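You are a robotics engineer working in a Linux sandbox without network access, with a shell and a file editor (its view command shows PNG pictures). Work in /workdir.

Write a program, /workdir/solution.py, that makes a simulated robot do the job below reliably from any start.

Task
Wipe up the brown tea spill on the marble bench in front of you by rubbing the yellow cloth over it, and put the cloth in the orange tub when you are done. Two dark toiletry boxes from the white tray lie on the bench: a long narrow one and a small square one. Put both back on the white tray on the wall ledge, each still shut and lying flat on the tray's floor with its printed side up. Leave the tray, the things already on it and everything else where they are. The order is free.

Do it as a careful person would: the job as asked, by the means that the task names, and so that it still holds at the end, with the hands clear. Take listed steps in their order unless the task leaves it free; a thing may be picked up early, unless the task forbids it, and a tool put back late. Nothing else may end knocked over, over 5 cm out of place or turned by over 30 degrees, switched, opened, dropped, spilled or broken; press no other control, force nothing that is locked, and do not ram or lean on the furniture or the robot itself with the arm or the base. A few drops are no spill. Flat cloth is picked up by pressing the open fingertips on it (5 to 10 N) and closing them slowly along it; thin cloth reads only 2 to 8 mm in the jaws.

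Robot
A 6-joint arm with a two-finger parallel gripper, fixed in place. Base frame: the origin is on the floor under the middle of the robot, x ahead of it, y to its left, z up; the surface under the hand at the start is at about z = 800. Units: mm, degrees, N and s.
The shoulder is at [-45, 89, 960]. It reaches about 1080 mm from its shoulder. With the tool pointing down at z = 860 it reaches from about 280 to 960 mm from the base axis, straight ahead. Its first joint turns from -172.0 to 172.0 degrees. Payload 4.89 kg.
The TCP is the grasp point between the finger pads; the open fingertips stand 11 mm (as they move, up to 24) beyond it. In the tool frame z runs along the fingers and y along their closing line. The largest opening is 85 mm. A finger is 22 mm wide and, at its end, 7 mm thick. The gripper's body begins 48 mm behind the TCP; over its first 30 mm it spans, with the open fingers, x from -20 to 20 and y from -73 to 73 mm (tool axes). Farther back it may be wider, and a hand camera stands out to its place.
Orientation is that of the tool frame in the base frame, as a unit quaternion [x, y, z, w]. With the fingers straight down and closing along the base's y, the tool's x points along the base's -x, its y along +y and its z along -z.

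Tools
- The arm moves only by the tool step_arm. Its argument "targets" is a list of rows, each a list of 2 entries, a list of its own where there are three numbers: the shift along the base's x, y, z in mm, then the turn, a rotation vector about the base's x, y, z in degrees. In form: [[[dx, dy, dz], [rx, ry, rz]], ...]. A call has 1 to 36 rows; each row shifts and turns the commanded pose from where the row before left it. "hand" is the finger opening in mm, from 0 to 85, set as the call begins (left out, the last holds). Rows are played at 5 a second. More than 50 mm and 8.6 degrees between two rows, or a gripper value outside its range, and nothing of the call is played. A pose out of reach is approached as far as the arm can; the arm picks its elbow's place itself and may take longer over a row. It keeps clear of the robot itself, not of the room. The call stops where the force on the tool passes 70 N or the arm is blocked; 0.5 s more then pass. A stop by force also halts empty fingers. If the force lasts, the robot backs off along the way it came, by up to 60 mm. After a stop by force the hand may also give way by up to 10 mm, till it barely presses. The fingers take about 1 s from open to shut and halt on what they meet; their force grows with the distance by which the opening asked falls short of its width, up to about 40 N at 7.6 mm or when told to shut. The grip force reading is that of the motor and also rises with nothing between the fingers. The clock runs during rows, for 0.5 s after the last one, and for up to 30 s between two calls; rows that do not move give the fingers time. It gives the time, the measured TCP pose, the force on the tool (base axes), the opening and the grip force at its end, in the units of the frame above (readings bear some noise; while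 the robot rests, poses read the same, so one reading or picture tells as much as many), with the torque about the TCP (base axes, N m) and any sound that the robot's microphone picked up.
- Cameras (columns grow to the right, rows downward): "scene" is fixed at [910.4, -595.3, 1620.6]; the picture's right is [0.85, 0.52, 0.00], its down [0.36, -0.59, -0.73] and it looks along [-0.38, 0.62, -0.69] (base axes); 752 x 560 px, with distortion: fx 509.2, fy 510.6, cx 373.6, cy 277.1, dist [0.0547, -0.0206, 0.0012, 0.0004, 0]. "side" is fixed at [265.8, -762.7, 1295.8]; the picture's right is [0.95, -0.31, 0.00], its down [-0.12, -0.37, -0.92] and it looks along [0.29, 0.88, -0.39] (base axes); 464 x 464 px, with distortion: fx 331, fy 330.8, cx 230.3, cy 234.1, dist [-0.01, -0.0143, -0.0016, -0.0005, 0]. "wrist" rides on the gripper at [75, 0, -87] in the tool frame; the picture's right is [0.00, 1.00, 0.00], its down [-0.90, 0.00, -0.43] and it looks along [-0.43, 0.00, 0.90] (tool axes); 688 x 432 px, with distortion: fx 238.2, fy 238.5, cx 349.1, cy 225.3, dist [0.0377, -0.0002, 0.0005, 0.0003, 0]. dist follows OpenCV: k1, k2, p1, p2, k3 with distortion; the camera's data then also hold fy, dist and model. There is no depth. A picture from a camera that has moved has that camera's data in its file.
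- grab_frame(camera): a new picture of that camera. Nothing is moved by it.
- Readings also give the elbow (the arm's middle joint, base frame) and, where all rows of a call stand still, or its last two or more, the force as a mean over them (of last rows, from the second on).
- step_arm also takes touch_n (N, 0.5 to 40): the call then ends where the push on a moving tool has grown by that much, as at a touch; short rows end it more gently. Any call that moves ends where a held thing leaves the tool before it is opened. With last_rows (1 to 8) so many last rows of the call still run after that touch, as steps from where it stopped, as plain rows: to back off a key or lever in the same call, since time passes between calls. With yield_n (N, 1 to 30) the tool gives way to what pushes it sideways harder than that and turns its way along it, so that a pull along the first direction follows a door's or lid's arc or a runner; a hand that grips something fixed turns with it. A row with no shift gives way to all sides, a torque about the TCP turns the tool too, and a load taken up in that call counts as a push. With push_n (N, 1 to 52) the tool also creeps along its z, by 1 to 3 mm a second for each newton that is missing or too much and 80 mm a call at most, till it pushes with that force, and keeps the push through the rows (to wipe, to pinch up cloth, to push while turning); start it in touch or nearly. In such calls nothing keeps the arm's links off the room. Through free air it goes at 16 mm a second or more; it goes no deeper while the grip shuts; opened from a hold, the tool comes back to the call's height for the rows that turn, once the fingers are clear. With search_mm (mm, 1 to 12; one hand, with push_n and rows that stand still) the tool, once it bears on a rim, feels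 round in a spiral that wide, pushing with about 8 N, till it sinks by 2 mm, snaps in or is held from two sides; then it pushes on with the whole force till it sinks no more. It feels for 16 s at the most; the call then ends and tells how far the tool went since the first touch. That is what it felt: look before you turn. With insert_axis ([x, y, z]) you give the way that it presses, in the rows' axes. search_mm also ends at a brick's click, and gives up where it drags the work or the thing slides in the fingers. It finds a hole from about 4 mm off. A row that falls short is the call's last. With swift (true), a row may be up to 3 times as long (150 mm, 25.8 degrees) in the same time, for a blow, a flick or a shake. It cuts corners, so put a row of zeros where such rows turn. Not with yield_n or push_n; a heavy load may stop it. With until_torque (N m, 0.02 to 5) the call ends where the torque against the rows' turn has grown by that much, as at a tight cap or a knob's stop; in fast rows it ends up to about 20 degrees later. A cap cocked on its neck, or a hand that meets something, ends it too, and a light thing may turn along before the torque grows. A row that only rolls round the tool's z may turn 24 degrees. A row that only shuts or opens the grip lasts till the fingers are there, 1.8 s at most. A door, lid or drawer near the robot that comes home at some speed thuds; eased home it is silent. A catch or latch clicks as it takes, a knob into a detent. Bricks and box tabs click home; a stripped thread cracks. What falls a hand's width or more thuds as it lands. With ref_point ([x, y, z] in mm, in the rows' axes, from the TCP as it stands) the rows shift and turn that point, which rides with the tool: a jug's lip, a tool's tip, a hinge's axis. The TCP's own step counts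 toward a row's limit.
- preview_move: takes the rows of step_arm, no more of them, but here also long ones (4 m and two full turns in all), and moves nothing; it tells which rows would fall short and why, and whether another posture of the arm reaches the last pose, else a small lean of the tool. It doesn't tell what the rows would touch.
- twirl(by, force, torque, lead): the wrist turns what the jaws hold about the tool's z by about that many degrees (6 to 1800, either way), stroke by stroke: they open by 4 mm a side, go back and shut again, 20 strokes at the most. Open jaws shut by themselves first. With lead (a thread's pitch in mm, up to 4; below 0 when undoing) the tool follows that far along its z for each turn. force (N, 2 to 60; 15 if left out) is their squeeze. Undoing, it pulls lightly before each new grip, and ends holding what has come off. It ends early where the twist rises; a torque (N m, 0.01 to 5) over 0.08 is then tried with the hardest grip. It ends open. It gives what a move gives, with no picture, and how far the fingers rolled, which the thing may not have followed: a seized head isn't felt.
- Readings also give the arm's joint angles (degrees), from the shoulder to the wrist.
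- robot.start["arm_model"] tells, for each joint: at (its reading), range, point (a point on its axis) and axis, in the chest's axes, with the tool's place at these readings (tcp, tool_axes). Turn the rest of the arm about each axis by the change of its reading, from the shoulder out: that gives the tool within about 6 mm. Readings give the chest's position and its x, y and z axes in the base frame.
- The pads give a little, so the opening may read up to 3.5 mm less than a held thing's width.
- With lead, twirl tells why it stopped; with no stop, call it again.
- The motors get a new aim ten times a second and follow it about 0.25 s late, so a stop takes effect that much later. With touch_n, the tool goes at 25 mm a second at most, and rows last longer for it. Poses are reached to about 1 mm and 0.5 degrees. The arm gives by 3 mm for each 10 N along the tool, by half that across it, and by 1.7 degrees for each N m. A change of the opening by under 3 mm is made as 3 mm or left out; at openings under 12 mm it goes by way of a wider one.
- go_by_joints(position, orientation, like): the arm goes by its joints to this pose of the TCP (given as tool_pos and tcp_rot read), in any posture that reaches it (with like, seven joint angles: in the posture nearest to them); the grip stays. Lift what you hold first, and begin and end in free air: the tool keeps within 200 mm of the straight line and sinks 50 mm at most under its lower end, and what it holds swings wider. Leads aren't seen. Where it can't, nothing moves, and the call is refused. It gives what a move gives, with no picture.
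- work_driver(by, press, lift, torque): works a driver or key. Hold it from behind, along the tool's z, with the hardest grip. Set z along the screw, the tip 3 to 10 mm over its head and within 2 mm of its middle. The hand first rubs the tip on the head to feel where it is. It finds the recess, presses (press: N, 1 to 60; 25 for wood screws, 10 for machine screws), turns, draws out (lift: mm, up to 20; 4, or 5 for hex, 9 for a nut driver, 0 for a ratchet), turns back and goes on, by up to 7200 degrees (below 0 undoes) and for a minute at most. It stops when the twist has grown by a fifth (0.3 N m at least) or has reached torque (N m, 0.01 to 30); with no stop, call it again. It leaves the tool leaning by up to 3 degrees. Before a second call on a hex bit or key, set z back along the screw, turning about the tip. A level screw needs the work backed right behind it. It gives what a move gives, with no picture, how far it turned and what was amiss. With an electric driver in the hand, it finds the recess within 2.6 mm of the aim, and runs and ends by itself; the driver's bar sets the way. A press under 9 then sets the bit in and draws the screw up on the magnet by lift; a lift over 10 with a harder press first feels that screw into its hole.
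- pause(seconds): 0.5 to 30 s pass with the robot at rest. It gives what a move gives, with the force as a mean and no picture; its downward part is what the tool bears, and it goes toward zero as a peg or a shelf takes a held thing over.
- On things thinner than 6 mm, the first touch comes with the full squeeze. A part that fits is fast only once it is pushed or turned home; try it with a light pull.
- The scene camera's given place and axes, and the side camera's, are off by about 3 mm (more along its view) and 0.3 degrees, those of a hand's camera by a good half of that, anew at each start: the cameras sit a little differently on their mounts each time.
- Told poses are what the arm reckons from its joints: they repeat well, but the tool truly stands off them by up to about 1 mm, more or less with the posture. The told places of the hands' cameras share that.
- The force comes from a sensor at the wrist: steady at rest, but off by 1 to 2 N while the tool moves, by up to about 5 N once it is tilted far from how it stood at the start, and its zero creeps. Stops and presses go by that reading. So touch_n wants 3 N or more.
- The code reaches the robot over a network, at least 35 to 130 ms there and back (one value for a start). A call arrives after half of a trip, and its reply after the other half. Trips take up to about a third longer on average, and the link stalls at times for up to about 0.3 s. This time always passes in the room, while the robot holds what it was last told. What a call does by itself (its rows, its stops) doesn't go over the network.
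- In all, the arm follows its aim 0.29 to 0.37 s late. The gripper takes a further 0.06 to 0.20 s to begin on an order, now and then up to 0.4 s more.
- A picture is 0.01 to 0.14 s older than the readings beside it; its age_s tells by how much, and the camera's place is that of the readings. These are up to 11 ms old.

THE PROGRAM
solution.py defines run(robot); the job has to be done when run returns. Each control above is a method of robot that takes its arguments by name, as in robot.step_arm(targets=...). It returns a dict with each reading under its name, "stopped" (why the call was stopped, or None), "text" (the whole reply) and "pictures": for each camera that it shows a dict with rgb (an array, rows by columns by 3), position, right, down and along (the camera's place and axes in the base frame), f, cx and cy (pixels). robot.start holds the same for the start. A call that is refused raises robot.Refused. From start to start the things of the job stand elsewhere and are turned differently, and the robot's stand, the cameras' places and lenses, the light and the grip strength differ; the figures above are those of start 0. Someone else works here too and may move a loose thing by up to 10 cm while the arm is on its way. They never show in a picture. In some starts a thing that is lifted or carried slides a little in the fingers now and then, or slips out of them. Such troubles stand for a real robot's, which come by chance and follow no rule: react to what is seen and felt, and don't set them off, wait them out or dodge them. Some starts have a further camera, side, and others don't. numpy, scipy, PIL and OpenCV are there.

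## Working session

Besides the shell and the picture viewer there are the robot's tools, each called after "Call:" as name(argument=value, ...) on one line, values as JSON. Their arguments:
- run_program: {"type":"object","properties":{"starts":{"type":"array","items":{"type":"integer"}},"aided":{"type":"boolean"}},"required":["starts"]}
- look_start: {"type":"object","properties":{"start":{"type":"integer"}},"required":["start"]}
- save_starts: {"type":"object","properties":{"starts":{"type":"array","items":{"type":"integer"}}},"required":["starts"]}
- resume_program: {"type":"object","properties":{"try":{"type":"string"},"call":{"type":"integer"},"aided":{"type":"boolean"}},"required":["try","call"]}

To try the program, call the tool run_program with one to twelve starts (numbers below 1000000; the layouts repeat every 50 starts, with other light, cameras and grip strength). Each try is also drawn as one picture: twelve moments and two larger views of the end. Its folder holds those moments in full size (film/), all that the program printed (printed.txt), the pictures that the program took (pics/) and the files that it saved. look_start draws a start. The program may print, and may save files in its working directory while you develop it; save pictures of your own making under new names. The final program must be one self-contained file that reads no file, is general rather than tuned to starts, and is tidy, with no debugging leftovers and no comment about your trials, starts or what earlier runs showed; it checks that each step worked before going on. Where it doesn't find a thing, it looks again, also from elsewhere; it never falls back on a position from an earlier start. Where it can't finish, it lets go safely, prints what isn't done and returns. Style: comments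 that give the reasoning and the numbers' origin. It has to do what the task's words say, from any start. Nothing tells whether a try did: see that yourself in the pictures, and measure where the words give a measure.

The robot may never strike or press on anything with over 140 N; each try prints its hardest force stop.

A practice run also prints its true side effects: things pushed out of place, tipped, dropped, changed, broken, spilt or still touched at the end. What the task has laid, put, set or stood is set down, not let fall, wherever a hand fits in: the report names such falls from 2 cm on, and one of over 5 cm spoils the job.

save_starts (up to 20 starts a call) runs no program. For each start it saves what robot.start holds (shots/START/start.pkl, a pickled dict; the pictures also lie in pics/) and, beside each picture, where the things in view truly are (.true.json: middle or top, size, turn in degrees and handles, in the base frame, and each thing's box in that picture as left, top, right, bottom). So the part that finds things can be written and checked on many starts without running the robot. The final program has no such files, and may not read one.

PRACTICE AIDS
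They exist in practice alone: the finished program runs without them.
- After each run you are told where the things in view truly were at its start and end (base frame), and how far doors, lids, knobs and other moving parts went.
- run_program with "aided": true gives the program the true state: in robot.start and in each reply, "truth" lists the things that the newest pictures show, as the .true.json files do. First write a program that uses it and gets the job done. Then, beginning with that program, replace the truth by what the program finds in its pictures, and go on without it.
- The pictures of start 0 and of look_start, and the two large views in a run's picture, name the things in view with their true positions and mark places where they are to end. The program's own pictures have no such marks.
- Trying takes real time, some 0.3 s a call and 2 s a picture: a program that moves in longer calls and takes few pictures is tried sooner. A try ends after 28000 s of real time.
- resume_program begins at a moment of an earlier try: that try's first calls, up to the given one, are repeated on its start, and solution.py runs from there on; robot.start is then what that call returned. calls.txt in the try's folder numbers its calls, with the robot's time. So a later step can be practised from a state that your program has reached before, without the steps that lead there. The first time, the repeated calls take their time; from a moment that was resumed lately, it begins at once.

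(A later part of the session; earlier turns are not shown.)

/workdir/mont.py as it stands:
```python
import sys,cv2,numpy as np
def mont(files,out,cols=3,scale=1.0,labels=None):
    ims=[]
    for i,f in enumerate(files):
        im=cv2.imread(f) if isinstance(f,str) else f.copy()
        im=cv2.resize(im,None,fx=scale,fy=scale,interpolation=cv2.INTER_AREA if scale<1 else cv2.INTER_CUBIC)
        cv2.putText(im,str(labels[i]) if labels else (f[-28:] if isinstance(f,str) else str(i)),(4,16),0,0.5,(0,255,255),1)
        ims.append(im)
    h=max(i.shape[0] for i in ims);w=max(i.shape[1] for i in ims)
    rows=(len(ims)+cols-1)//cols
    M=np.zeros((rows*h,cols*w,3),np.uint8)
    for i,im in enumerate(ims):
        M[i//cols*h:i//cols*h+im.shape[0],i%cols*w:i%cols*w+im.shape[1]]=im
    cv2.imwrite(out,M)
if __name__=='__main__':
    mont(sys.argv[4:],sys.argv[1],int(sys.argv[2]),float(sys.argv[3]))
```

View /workdir/v/a.png

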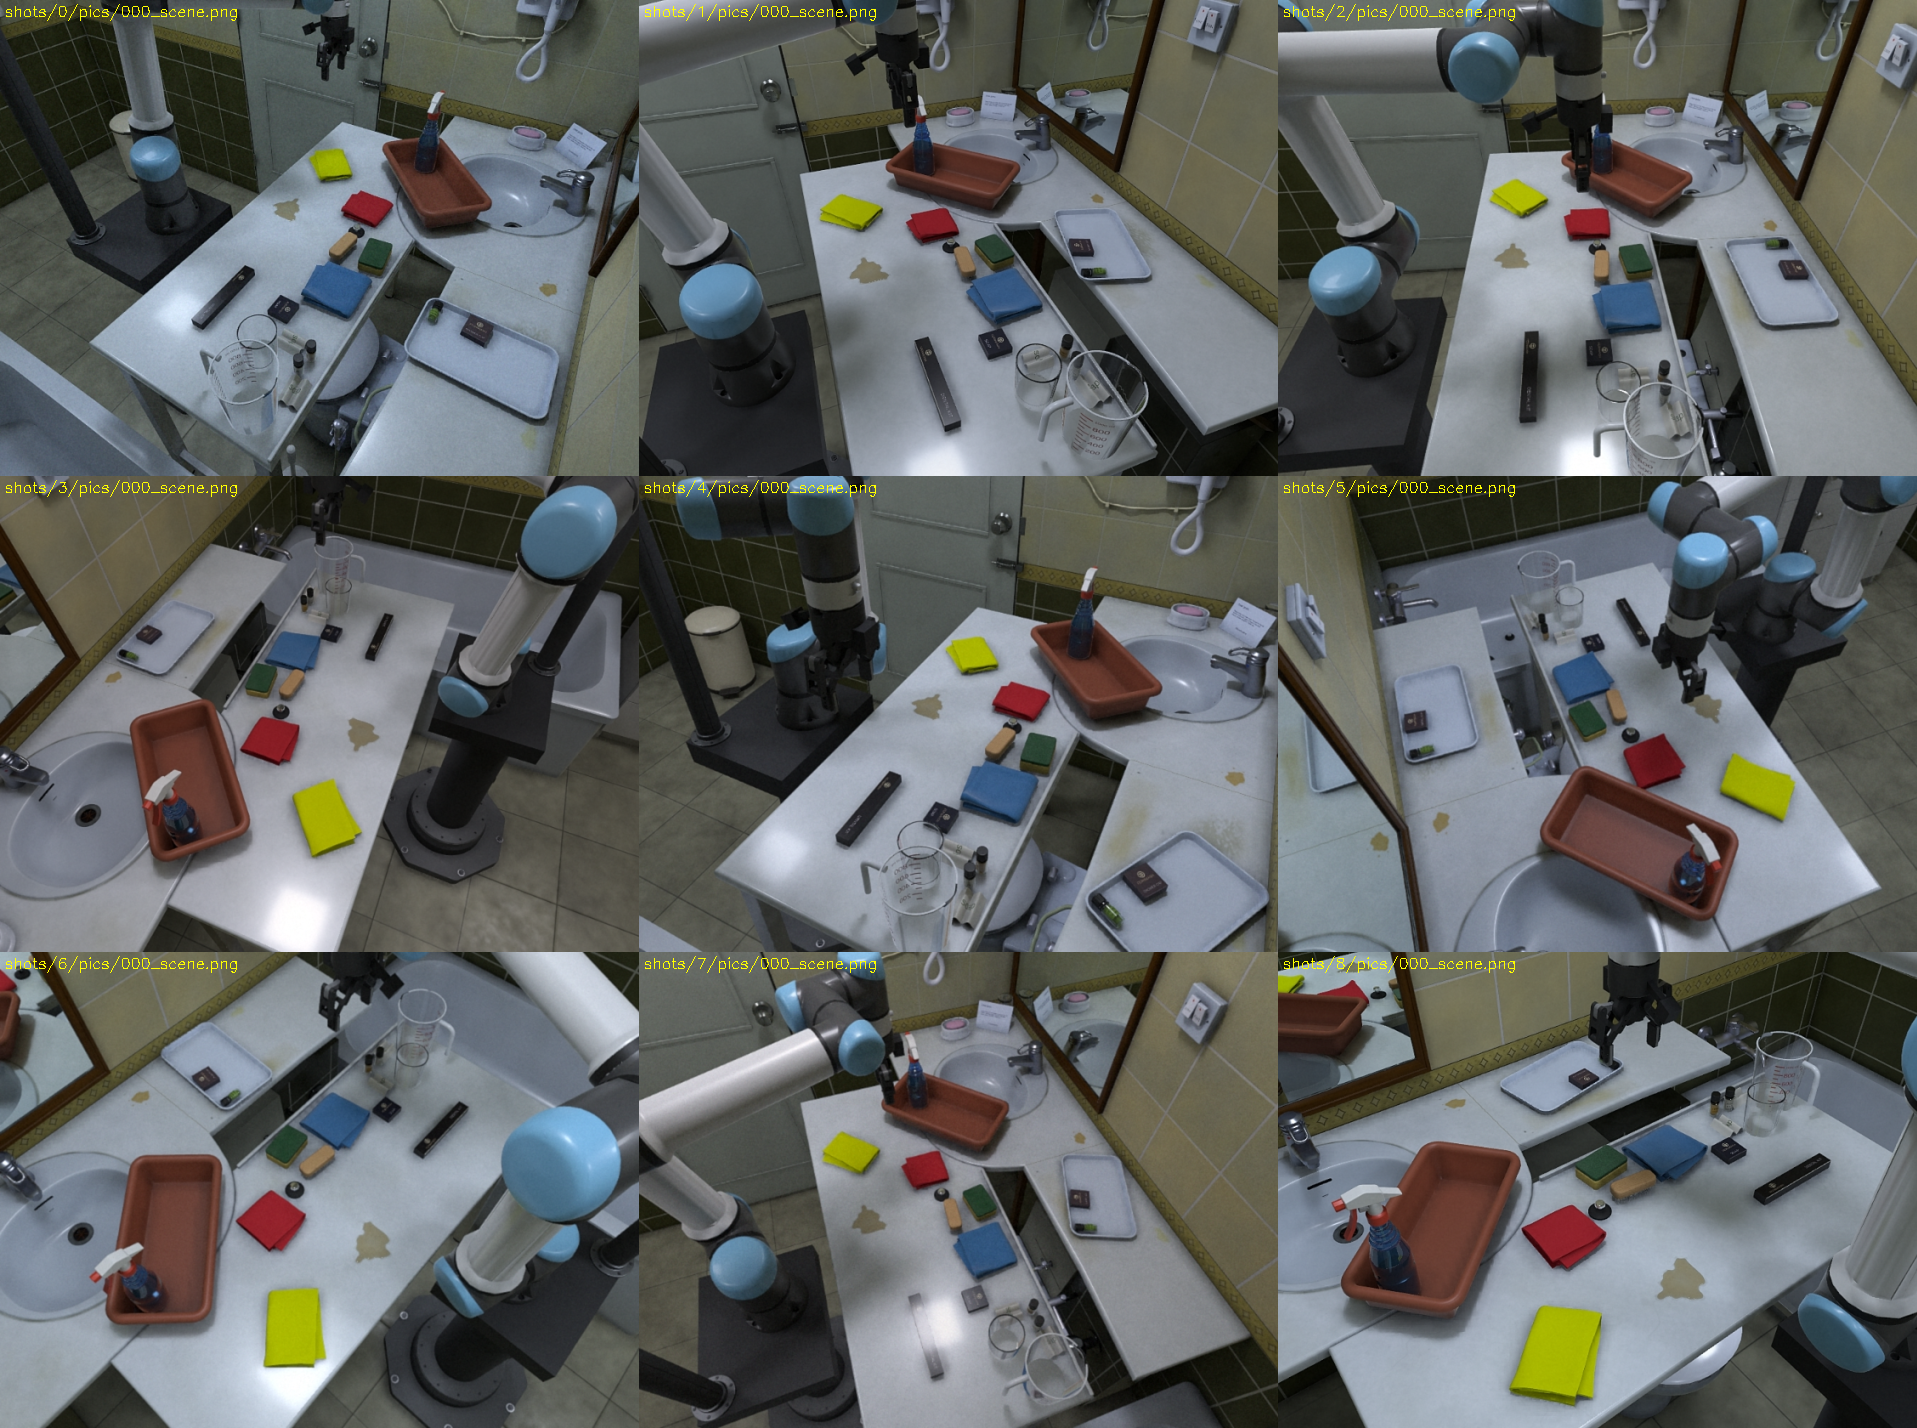

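View /workdir/v/b.png

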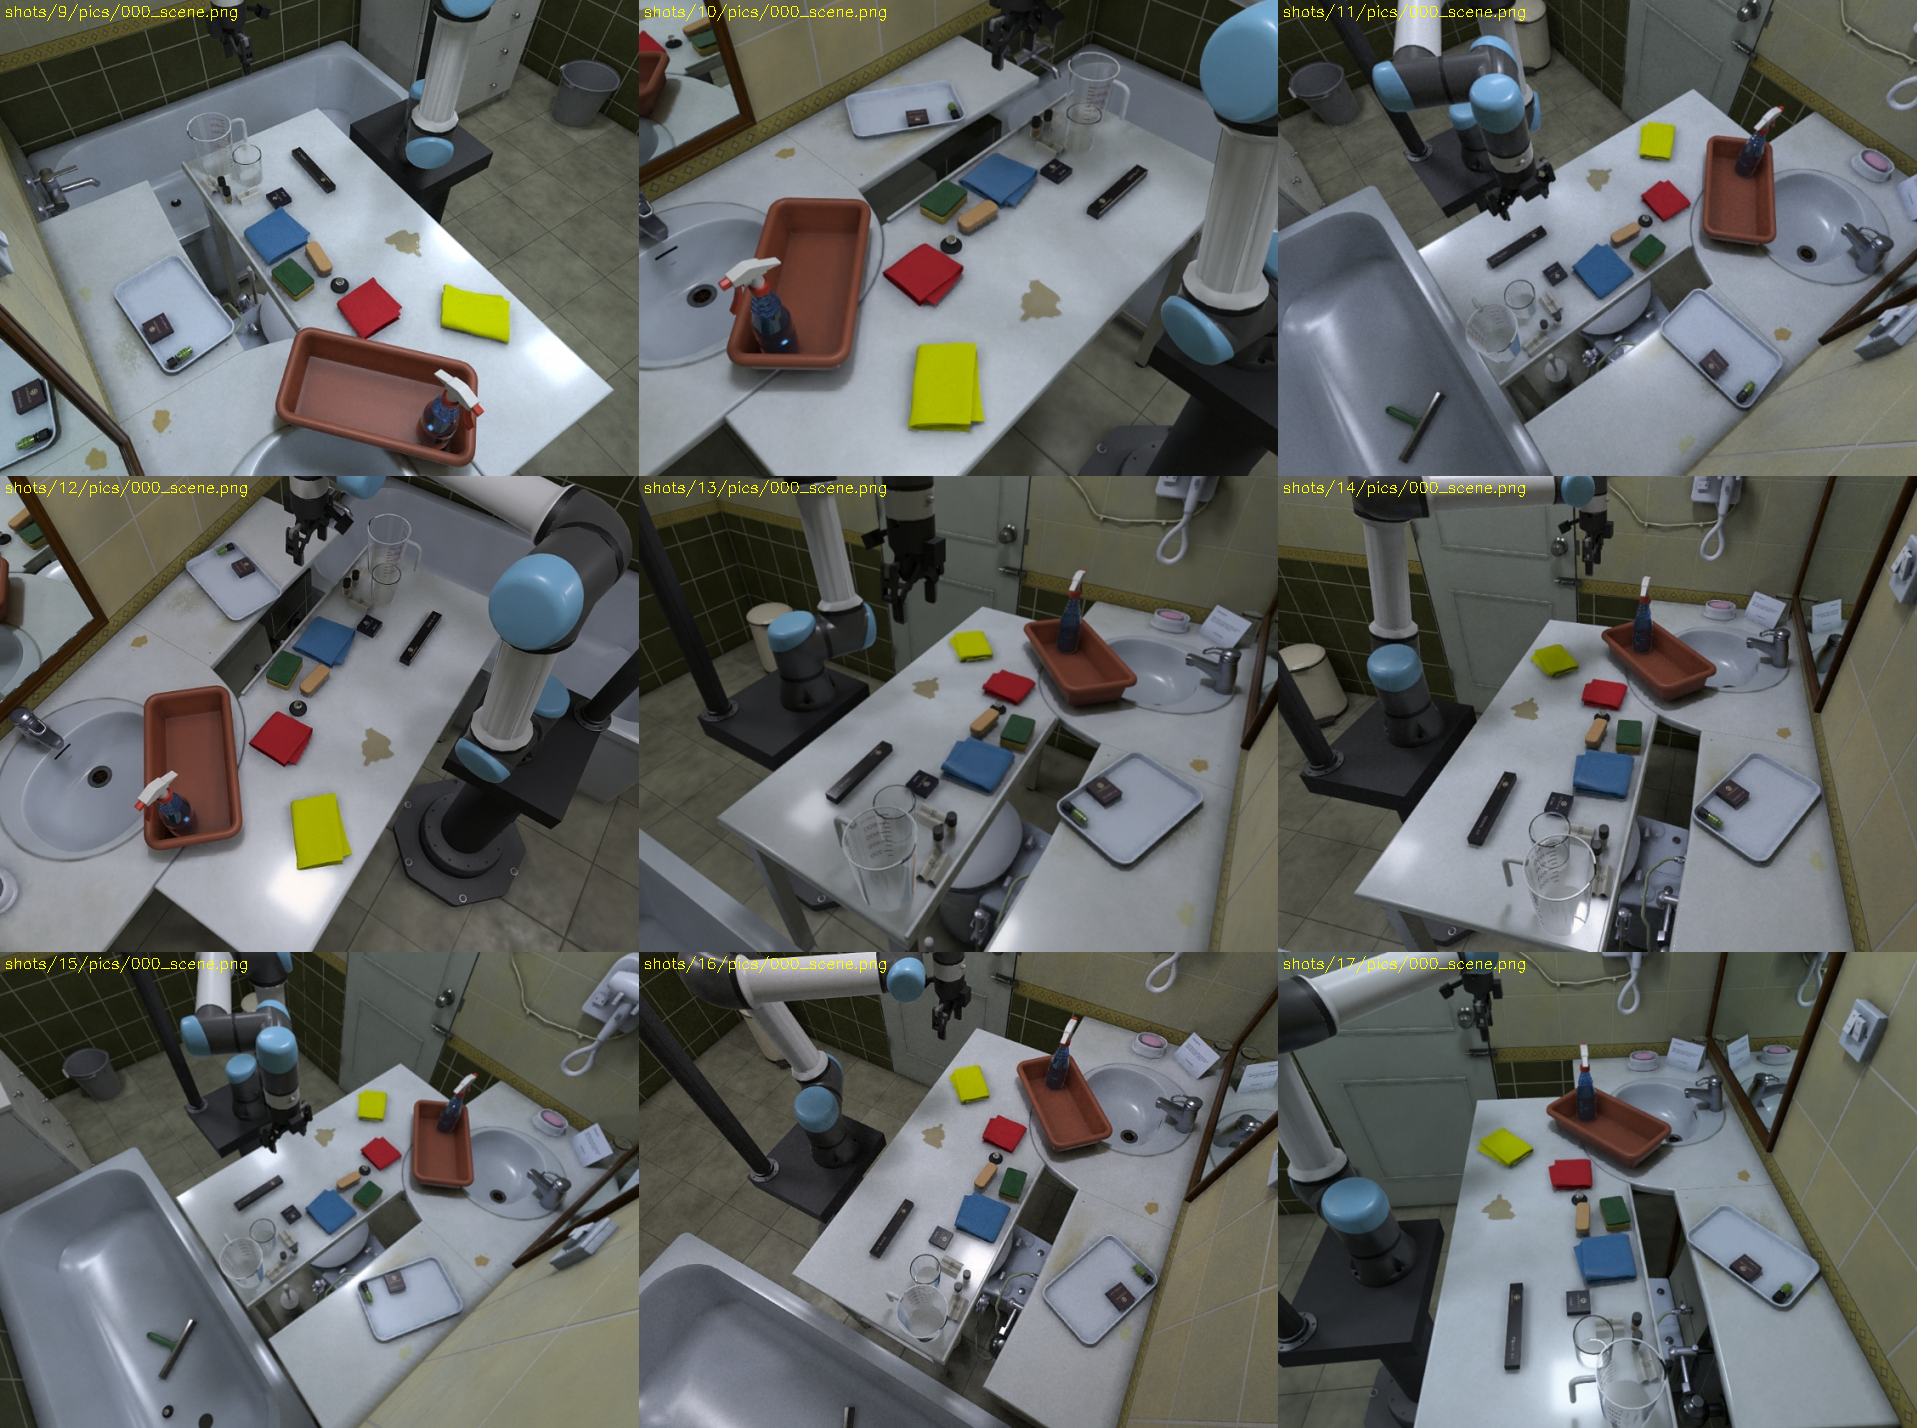

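```bash
cd /workdir; cat > dev.py <<'E'
import cv2,numpy as np,json,pickle
def load(s): return pickle.load(open(f'shots/{s}/start.pkl','rb'))
def truth(s):
    T={}
    for c in ['scene','wrist','side']:
        try:
            for t in json.load(open(f'shots/{s}/pics/000_{c}.true.json'))['things']: T[t['name']]=t
        except FileNotFoundError: pass
    return T
def loadpic(png):
    p=json.load(open(png[:-4]+'.json'))
    p={k:(np.array(v) if isinstance(v,list) else v) for k,v in p.items()}
    p['rgb']=cv2.imread(png)[:,:,::-1].copy()
    return p
def project(p,P):
    d=np.asarray(P,float)-p['position']
    z=d@p['along'];z=np.where(z>1,z,np.nan)
    x=d@p['right']/z;y=d@p['down']/z
    k1,k2,p1,p2,k3=p['dist'];r=x*x+y*y
    g=1+k1*r+k2*r*r+k3*r**3
    return np.stack([p['cx']+p['f']*(x*g+2*p1*x*y+p2*(r+2*x*x)),p['cy']+p['fy']*(y*g+p1*(r+2*y*y)+2*p2*x*y)],-1)
def ortho(p,x0,x1,y0,y1,z,res=1.0,grid=0):
    X,Y=np.meshgrid(np.arange(x0,x1,res),np.arange(y1,y0,-res))
    uv=np.nan_to_num(project(p,np.stack([X,Y,np.full_like(X,z)],-1)),nan=-9).astype(np.float32)
    im=cv2.remap(p['rgb'],uv[...,0],uv[...,1],cv2.INTER_CUBIC)[:,:,::-1].copy()
    if grid:
        for x in range(int(np.ceil(x0/grid))*grid,int(x1),grid):
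            c=int((x-x0)/res);cv2.line(im,(c,0),(c,im.shape[0]),(0,160,160),1);cv2.putText(im,str(x),(c+2,12),0,0.4,(0,255,255))
        for y in range(int(np.ceil(y0/grid))*grid,int(y1),grid):
            c=int((y1-y)/res);cv2.line(im,(0,c),(im.shape[1],c),(0,160,160),1);cv2.putText(im,str(y),(2,c-2),0,0.4,(0,255,255))
    return im
E
python3 - <<'E'
from dev import *
from mont import mont
ims=[ortho(load(s)['pictures']['scene'],100,1200,-550,850,800,1.5,100) for s in (18,12)]
mont(ims,'v/a.png',2)
for s in (2,):
    for n,t in truth(s).items():
        if 'dental' in n or 'soap' in n: print(t)
E
python3 mont.py v/b.png 2 1 $(for i in 10 12; do echo shots/$i/pics/000_wrist.png; done)
```

```text
{'name': 'soap box', 'centre': [520.0, -60.0, 808.0], 'size': [52.0, 53.0, 16.0], 'yaw': -90.0, 'tilt': 0, 'foot_top_z': [800.0, 816.0], 'box': [215, 314, 251, 338]}
{'name': 'dental kit box', 'centre': [380.0, -100.0, 810.0], 'size': [190.0, 30.0, 20.0], 'yaw': -90.0, 'tilt': 0, 'foot_top_z': [800.0, 820.0], 'box': [151, 325, 212, 386]}
{'name': 'soap box flap', 'centre': [520.0, -33.0, 808.0], 'handles': [[520.0, -33.0, 815.0]], 'moves': 'turns', 'axis': [-1.0, 0.0, 0.0], 'pivot': [520.0, -34.0, 801.0], 'now': 0.0, 'shut_open': [0.0, 88.0]}
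{'name': 'dental kit box flap', 'centre': [380.0, -4.0, 810.0], 'handles': [[380.0, -4.0, 819.0]], 'moves': 'turns', 'axis': [-1.0, 0.0, 0.0], 'pivot': [380.0, -5.0, 801.0], 'now': 0.0, 'shut_open': [0.0, 88.0]}
{'name': 'soap wrapper', 'centre': [584.0, -119.0, 807.0], 'corners': [[614.0, -144.0, 800.0], [615.0, -95.0, 800.0], [555.0, -94.0, 800.0], [554.0, -143.0, 800.0]], 'top_z': 816.0, 'own_corners': [[555.0, -94.0, 800.0], [554.0, -143.0, 800.0], [614.0, -144.0, 800.0], [615.0, -95.0, 800.0]], 'lies_open': 0.7}
```

View /workdir/v/a.png

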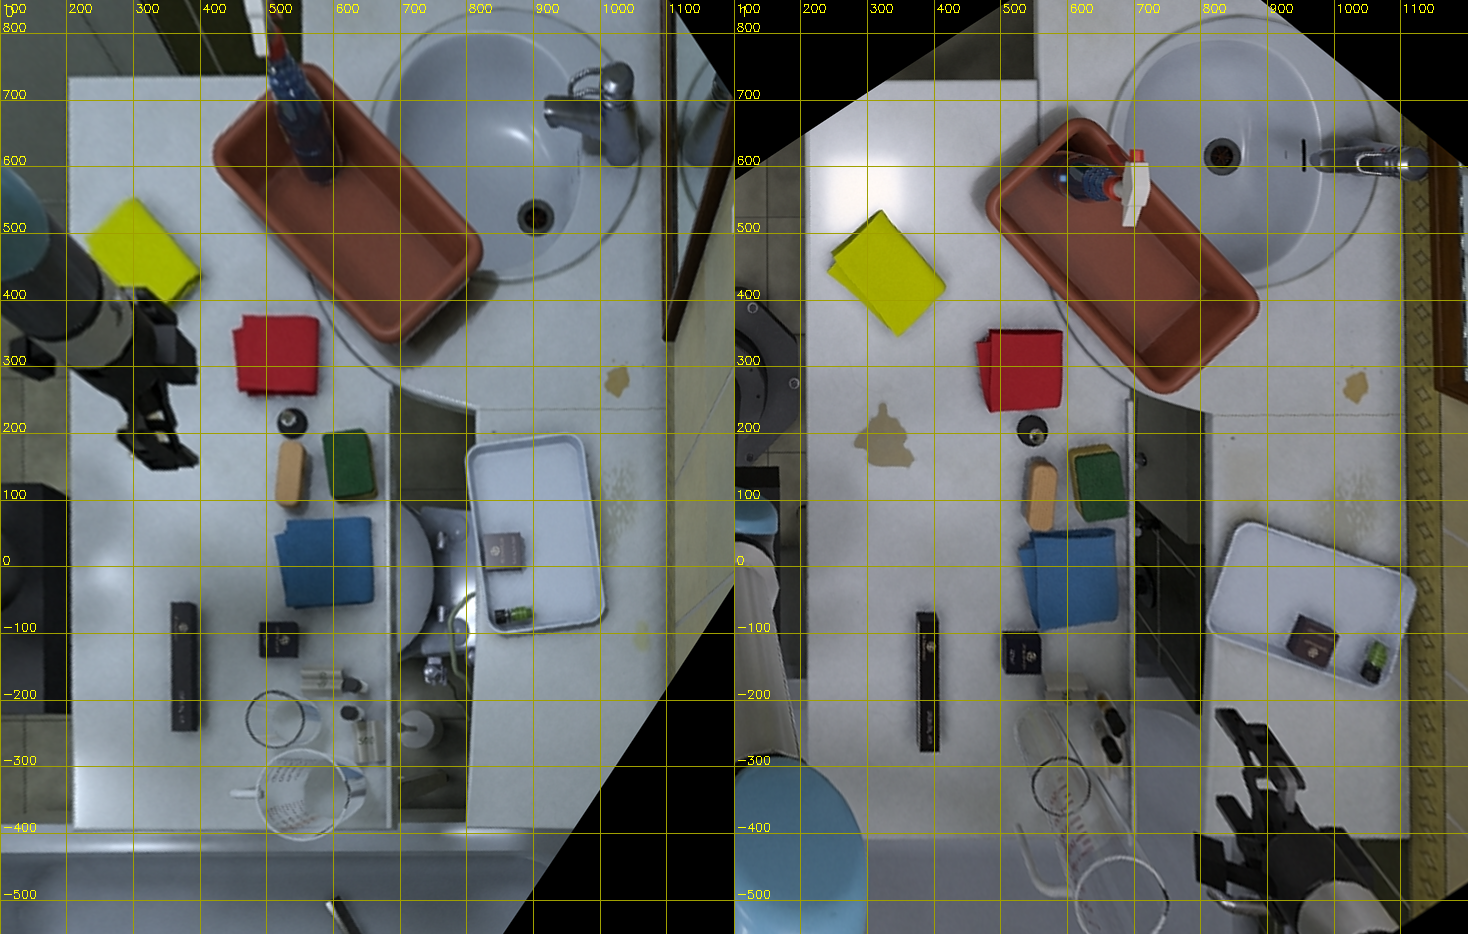

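View /workdir/v/b.png

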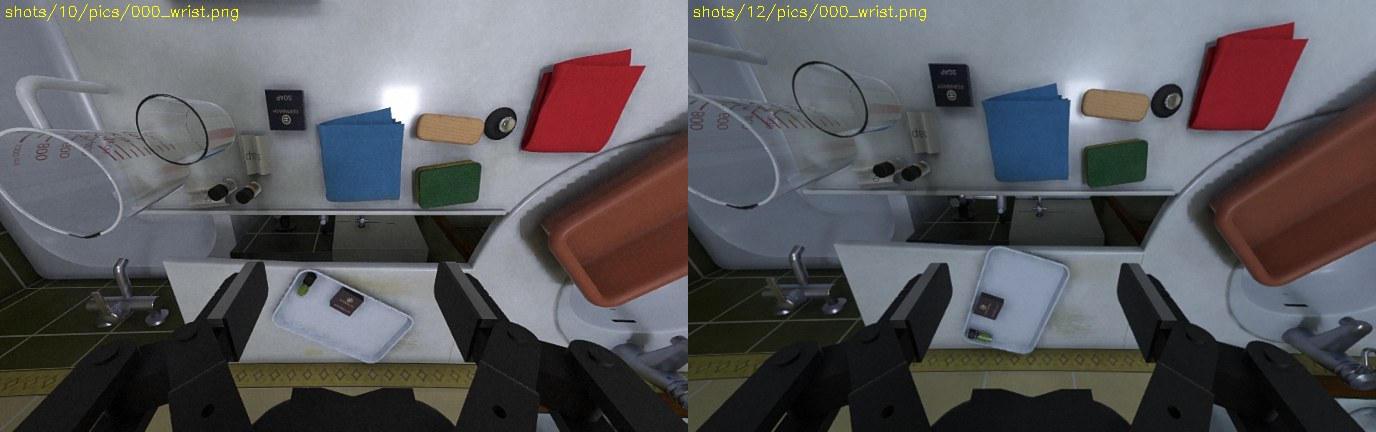

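```bash
cd /workdir; python3 - <<'E'
from dev import *
from mont import mont
from scipy.spatial.transform import Rotation as Rot
ims=[]
for s,c in ((1,'scene'),(2,'scene'),(4,'scene'),(4,'side'),(9,'side'),(27,'scene')):
    d=load(s);p=d['pictures'][c];R=Rot.from_quat(d['tcp_rot']).as_matrix();t=np.array(d['tool_pos'])
    X,Z=np.meshgrid(np.arange(-130,130,0.6),np.arange(-260,40,0.6))
    P=t+X[...,None]*R[:,0]+Z[...,None]*R[:,2]
    uv=project(p,P).astype(np.float32)
    im=cv2.remap(p['rgb'],uv[...,0],uv[...,1],cv2.INTER_CUBIC)[:,:,::-1]
    im=(255*(im/255.)**0.55).astype(np.uint8).copy()
    for x in range(-100,101,50): cv2.line(im,(int((x+130)/.6),0),(int((x+130)/.6),500),(0,200,200));cv2.putText(im,str(x),(int((x+130)/.6),490),0,.4,(0,0,255))
    for z in range(-250,1,50): cv2.line(im,(0,int((z+260)/.6)),(500,int((z+260)/.6)),(0,200,200));cv2.putText(im,str(z),(0,int((z+260)/.6)),0,.4,(0,0,255))
    ims.append(im);print(d['tcp_rot'],d['joint angles'])
mont(ims,'v/a.png',3)
E
```

```text
[0.0, 1.0, 0.0, 0.0] [9.6, -11.0, 0.0, 92.7, 81.7, 90.0, 9.6]
[0.0, 1.0, 0.0, 0.001] [-6.9, -8.9, 0.0, 96.0, 87.2, 89.9, -6.9]
[0.001, 1.0, -0.001, 0.0] [-53.2, -9.2, 0.0, 96.4, 87.3, 90.0, -53.2]
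[0.001, 1.0, -0.001, 0.0] [-53.2, -9.2, 0.0, 96.4, 87.3, 90.0, -53.2]
[0.0, 1.0, 0.0, 0.0] [-40.3, -0.6, 0.0, 89.5, 88.9, 90.0, -40.2]
[0.0, 1.0, 0.0, 0.001] [-3.8, -13.6, 0.0, 100.2, 86.7, 90.0, -3.8]
```

View /workdir/v/a.png

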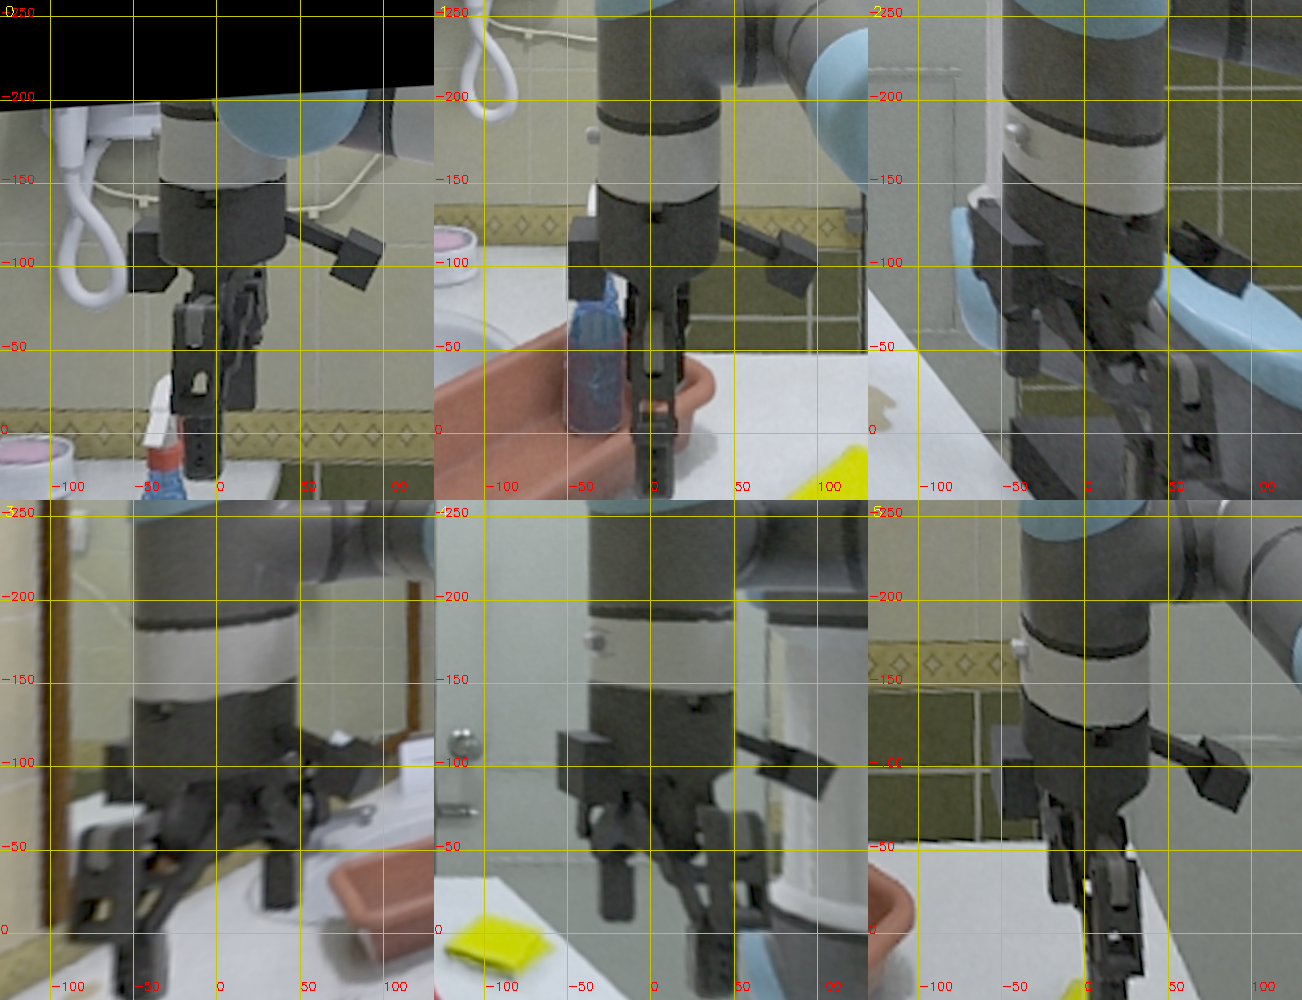

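```bash
cd /workdir; cat > base.py <<'E'
import numpy as np, cv2, time
from scipy.spatial.transform import Rotation as Rot
DOWN = Rot.from_quat([0, 1, 0, 0])
def attitude(yaw=0., lean=0., roll=0.):
    return Rot.from_euler('z', yaw, degrees=True)*Rot.from_euler('x', roll, degrees=True)*Rot.from_euler('y', -lean, degrees=True)*DOWN
class Arm:
    def __init__(s, robot):
        s.robot=robot; s.note(robot.start); s.aim=s.pos.copy(); s.aim_rot=s.rot
    def note(s,r):
        s.last=r; s.pos=np.array(r['tool_pos']); s.rot=Rot.from_quat(r['tcp_rot']); return r
    def play(s,rows,**k):
        r=s.note(s.robot.step_arm(targets=rows,**k))
        print(len(rows),k,'->',r['t'],r['tool_pos'],r['contact_force'],r['wrist_torque'],r['width'],r['finger_force'],r['stopped'],list(r.get('pictures',{})))
        return r
    def go(s,pos,rot=None,step=40,turn=8,**k):
        rot=s.rot if rot is None else rot
        d=np.array(pos,float)-s.pos; w=(rot*s.rot.inv()).as_rotvec(degrees=True)
        n=int(max(1,np.ceil(np.linalg.norm(d)/step),np.ceil(np.linalg.norm(w)/turn)))
        return s.play([[list(d/n),list(w/n)]]*n,**k)
    def still(s,n,**k): return s.play([[[0,0,0],[0,0,0]]]*n,**k)
    def look(s,c='wrist'): return s.robot.grab_frame(camera=c)['pictures'][c]
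E
cat base.py > solution.py; cat >> solution.py <<'E'
def run(robot):
    a=Arm(robot)
    T={t['name']:t for t in robot.start['truth']} if isinstance(robot.start['truth'],list) else {t['name']:t for t in robot.start['truth']['things']}
    tray=np.array(T['amenity tray']['centre']); cl=np.array(T['microfibre cloth']['centre'])
    r=a.go([760,tray[1],1050],attitude(0,0)); print(r['text'], list(r)); a.look()
    a.go([870,tray[1],960],attitude(0,10)); a.look()
    for x,lean in ((940,0),(960,0),(980,0),(1000,10),(1020,20),(1040,20),(1050,30),(1070,30),(1090,30),(1090,35),(1110,40)):
        d=np.array([x,0,830])-a.pos; w=(attitude(0,lean)*a.rot.inv()).as_rotvec(degrees=True)
        r=robot.preview_move(targets=[[list(d),list(w)]]); print(x,lean,{k:v for k,v in r.items()})
    a.go([760,tray[1],1050],attitude(0,0))
    for n in ('soap box','dental kit box'):
        c=np.array(T[n]['centre'])
        a.go([c[0]+20,c[1],1000],attitude(0,-15)); a.look()
    a.go([c[0]+20,c[1],900],attitude(0,-15)); a.look()
    sp=cl+[0,-250,0]
    a.go([sp[0]+20,sp[1],950],attitude(0,-15)); a.look()
    a.go([cl[0]+20,cl[1],950],attitude(0,-15)); a.look()
    a.go([cl[0],cl[1],850],attitude(45,0))
    r=a.go([cl[0],cl[1],805],touch_n=5); print(r['text']); a.look()
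    a.still(4,push_n=7)
    for h in (70,55,40,25,10,0):
        r=a.still(2,push_n=7,hand=h)
    print(r['text']); a.look()
    a.go(a.pos+[0,0,150],step=20); a.look(); a.look('side');r=robot.grab_frame(camera='scene');print([t for t in r['truth'] if 'microf' in t['name']])
    a.go([sp[0],sp[1],a.pos[2]])
    a.go([sp[0],sp[1],870],step=20)
    a.go([sp[0],sp[1],815],touch_n=6);a.look();a.look('side')
    rows=[[[0,10,0],[0,0,0]]]*5+[[[0,-10,0],[0,0,0]]]*10+[[[0,10,0],[0,0,0]]]*5
    r=a.play(rows,push_n=8);print(r['text']);a.look();a.look('side')
    a.go(a.pos+[0,0,150],step=20)
    a.go(a.pos+[60,130,0],step=20);a.look();a.look('scene')
E
```

```text
(no output)
```

Call:
run_program(starts=[5], aided=true)

```text
start 5: the program ran to its end; ended at 54 s after 53 calls; force stops 0; side effects: yellow cloth is still touched; picture: runs/003_start5/film.png
truly, at the start (base frame, mm): microfibre cloth middle [375.0, 452.0, 811.0], its own corners [[290.0, 481.0, 803.0], [297.0, 464.0, 806.0], [284.0, 453.0, 804.0], [292.0, 478.0, 821.0]], 30% lying open; cleaning tub middle [694.0, 491.0, 841.0], turned -47.0 degrees; soap box middle [570.0, -110.0, 808.0], turned -90.0 degrees; amenity tray middle [1033.0, -29.0, 808.0], turned -92.0 degrees; dental kit box middle [430.0, -150.0, 810.0], turned -90.0 degrees; toilet cloth middle [573.0, 309.0, 812.0], its own corners [[526.0, 366.0, 803.0], [521.0, 357.0, 808.0], [505.0, 349.0, 810.0], [524.0, 366.0, 820.0]], 28% lying open; basin plug middle [590.0, 215.0, 813.0], turned -90.0 degrees; spray trigger middle [633.0, 637.0, 998.0], turned to -0.0 degrees (shut 0.0, open 20.0); nail brush middle [595.0, 130.0, 817.0], turned -96.0 degrees; spray cleaner middle [634.0, 605.0, 927.0], turned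 90.0 degrees; sponge middle [680.0, 145.0, 816.0]
truly, at the end (base frame, mm): microfibre cloth middle [434.0, 332.0, 957.0], its own corners [[399.0, 314.0, 900.0], [393.0, 308.0, 928.0], [366.0, 316.0, 937.0], [382.0, 333.0, 933.0]], 15% lying open; cleaning tub middle [694.0, 491.0, 841.0], turned -47.0 degrees; soap box middle [570.0, -110.0, 808.0], turned -90.0 degrees; amenity tray middle [1033.0, -29.0, 808.0], turned -92.0 degrees; dental kit box middle [430.0, -150.0, 810.0], turned -90.0 degrees; toilet cloth middle [573.0, 309.0, 812.0], its own corners [[526.0, 366.0, 803.0], [521.0, 357.0, 808.0], [505.0, 349.0, 810.0], [524.0, 366.0, 820.0]], 28% lying open; basin plug middle [590.0, 215.0, 813.0], turned -90.0 degrees; nail brush middle [595.0, 130.0, 817.0], turned -96.0 degrees; spray cleaner middle [634.0, 605.0, 927.0], turned 90.0 degrees; sponge middle [680.0, 145.0, 816.0]; spray trigger middle [633.0, 637.0, 998.0], turned to -0.0 degrees (shut 0.0, open 20.0); dental kit box flap middle [430.0, -54.0, 810.0], turned to 0.0 degrees (shut 0.0, open 88.0); glass cloth middle [645.0, 3.0, 811.0], its own corners [[584.0, 64.0, 803.0], [580.0, 53.0, 808.0], [566.0, 44.0, 811.0], [587.0, 65.0, 818.0]], 28% lying open
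truly, parts that move: spray trigger turns from 0 (shut) to 20 (open) degrees: -0 at the start, -0 to -0 on the way, -0 at the end; soap box flap turns from 0 (shut) to 88 (open) degrees: 0 at the start, 0 to 0 on the way, 0 at the end; shower cap box flap turns from 0 (shut) to 88 (open) degrees: 0 at the start, 0 to 0 on the way, 0 at the end; dental kit box flap turns from 0 (shut) to 88 (open) degrees: 0 at the start, 0 to 0 on the way, 0 at the end
, 0.2, 8.3] [0.07, 0.04, -0.02] 53.2 2.5 None []
2 {'push_n': 7, 'hand': 40} -> 30.0 [376.2, 452.2, 833.7] [1.2, -0.3, 7.3] [0.06, 0.14, -0.01] 40.5 0.8 None []
2 {'push_n': 7, 'hand': 25} -> 31.9 [376.0, 452.4, 834.9] [0.3, 0.5, 7.4] [0.05, 0.1, -0.01] 26.0 4.9 None []
2 {'push_n': 7, 'hand': 10} -> 33.7 [376.0, 452.1, 835.6] [-0.3, -0.1, 7.8] [-0.01, 0.12, 0.0] 19.2 26.0 None []
2 {'push_n': 7, 'hand': 0} -> 34.9 [376.0, 452.1, 835.6] [-0.1, 0.1, 7.9] [-0.04, 0.15, 0.0] 19.2 25.7 None []
t: 34.9
tool_pos: [376.0, 452.1, 835.6]
tcp_rot: [-0.381, 0.925, 0.004, 0.0]
contact_force: [-0.1, 0.1, 7.9]
mean force: [-0.16, -0.06, 7.82]
wrist_torque: [-0.04, 0.15, 0.0]
width: 19.2
finger_force: 25.7
joint angles: [40.8, 21.8, 0.0, 113.2, 135.0, 89.6, -3.9]
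elbow: [175.1, 108.0, 1355.1]
joints allow a turn about the tool's z of: [180.0, -170.0]
chest position: [-0.0, 0.0, 960.0]
chest axes: [[1.0, 0.0, 0.0001], [0.0, 1.0, 0.0001], [-0.0001, -0.0001, 1.0]]
8 {} -> 37.3 [375.5, 451.7, 984.0] [-0.3, -0.2, -1.4] [0.06, 0.01, -0.02] 18.8 24.0 None []
[{'name': 'microfibre cloth', 'centre': [375.0, 452.0, 955.0], 'corners': [[433.0, 453.0, 933.0], [370.0, 518.0, 932.0], [307.0, 436.0, 935.0], [364.0, 385.0, 940.0]], 'top_z': 995.0, 'own_corners': [[336.0, 439.0, 899.0], [329.0, 434.0, 925.0], [307.0, 436.0, 935.0], [321.0, 454.0, 933.0]], 'lies_open': 0.15}]
7 {} -> 39.7 [374.6, 202.1, 983.2] [-0.9, 0.0, -0.1] [0.05, -0.09, 0.0] 18.8 24.4 None []
6 {} -> 41.7 [375.5, 202.4, 869.7] [-0.1, -0.2, -0.3] [0.08, 0.03, 0.01] 18.8 24.2 None []
2 {'touch_n': 6} -> 43.9 [375.3, 201.8, 840.9] [-0.2, -0.5, 2.7] [0.1, 0.09, 0.0] 18.8 24.3 stopped in row 2: the force on the tool changed by as much as was asked; the commanded pose now lies on the row's line, as far along as the tool got []
20 {'push_n': 8} -> 48.8 [375.8, 200.6, 837.9] [0.4, -3.9, 8.3] [0.07, 0.08, 0.0] 18.8 24.4 None []
t: 48.8
tool_pos: [375.8, 200.6, 837.9]
tcp_rot: [-0.38, 0.925, 0.001, 0.0]
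contact_force: [0.4, -3.9, 8.3]
wrist_torque: [0.07, 0.08, 0.0]
width: 18.8
finger_force: 24.4
joint angles: [11.4, 0.5, 0.0, 140.6, 141.0, 90.0, -33.3]
elbow: [62.2, 8.1, 1384.9]
joints allow a turn about the tool's z of: [200.0, -140.0]
chest position: [-0.0, 0.0, 960.0]
chest axes: [[1.0, 0.0, 0.0001], [0.0, 1.0, 0.0001], [-0.0001, -0.0001, 1.0]]
8 {} -> 51.4 [375.2, 202.1, 985.6] [0.3, -0.1, -1.3] [0.04, 0.08, -0.01] 18.8 24.1 None []
8 {} -> 53.7 [435.0, 332.4, 985.7] [-0.1, -0.7, -1.1] [0.15, 0.02, 0.0] 18.8 24.6 None []
```

```bash
cd /workdir; R=runs/003_start5; ls $R $R/pics | tr '\n' ' '; head -c 6500 $R/printed.txt | cut -c1-420; python3 mont.py v/a.png 3 0.95 $(ls $R/pics/*wrist.png | tail -n +2)
```

```text
runs/003_start5: calls.txt film film.png pics printed.txt solution.py  runs/003_start5/pics: 000_scene.json 000_scene.png 000_side.json 000_side.png 000_wrist.json 000_wrist.png 002_wrist.json 002_wrist.png 004_wrist.json 004_wrist.png 019_wrist.json 019_wrist.png 022_wrist.json 022_wrist.png 024_wrist.json 024_wrist.png 026_wrist.json 026_wrist.png 029_wrist.json 029_wrist.png 032_wrist.json 032_wrist.png 042_wrist.json 042_wrist.png 045_wrist.json 045_wrist.png 046_side.json 046_side.png 047_scene.json 047_scene.png 052_wrist.json 052_wrist.png 053_side.json 053_side.png 055_wrist.json 055_wrist.png 056_side.json 056_side.png 060_wrist.json 060_wrist.png 061_scene.json 061_scene.png 11 {} -> 3.0 [760.2, -29.6, 1049.8] [0.4, 0.2, -0.3] [-0.06, 0.05, -0.01] 85.3 0.1 None []
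t: 3.0
tool_pos: [760.2, -29.6, 1049.8]
tcp_rot: [-0.001, 1.0, 0.002, 0.0]
contact_force: [0.4, 0.2, -0.3]
wrist_torque: [-0.06, 0.05, -0.01]
width: 85.3
finger_force: 0.1
joint angles: [-13.5, 27.8, 0.0, 68.7, 96.5, 89.8, -13.5]
elbow: [254.1, -39.1, 1335.9]
joints allow a turn about the tool's z of: [180.0, -160.0]
chest position: [0.2, 0.1, 960.0]
chest axes: [[1.0, -0.0001, -0.0001], [0.0001, 1.0, 0.0], [0.0001, 0.0, 1.0]] ['stopped', 'text', 't', 'tool_pos', 'tcp_rot', 'contact_force', 'wrist_torque', 'width', 'finger_force', 'joint angles', 'elbow', "joints allow a turn about the tool's z of", 'chest position', 'chest axes', 'truth', 'pictures']
4 {} -> 4.7 [869.5, -27.6, 959.6] [-0.7, -0.2, -0.2] [0.03, -0.1, 0.0] 85.3 0.2 None []
940 0 {'stopped': None, 'text': 'every row is in reach', 'every row is in reach': '', 'truth': [{'name': 'microfibre cloth', 'centre': [375.0, 452.0, 811.0], 'corners': [[459.0, 432.0, 811.0], [364.0, 546.0, 810.0], [284.0, 453.0, 804.0], [386.0, 361.0, 814.0]], 'top_z': 823.0, 'own_corners': [[290.0, 481.0, 803.0], [297.0, 464.0, 806.0], [284.0, 453.0, 804.0], [292.0, 478.0, 821.0]], 'lies_open': 0.3}, {'name': 'cle
960 0 {'stopped': None, 'text': 'every row is in reach', 'every row is in reach': '', 'truth': [{'name': 'microfibre cloth', 'centre': [375.0, 452.0, 811.0], 'corners': [[459.0, 432.0, 811.0], [364.0, 546.0, 810.0], [284.0, 453.0, 804.0], [386.0, 361.0, 814.0]], 'top_z': 823.0, 'own_corners': [[290.0, 481.0, 803.0], [297.0, 464.0, 806.0], [284.0, 453.0, 804.0], [292.0, 478.0, 821.0]], 'lies_open': 0.3}, {'name': 'cle
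```

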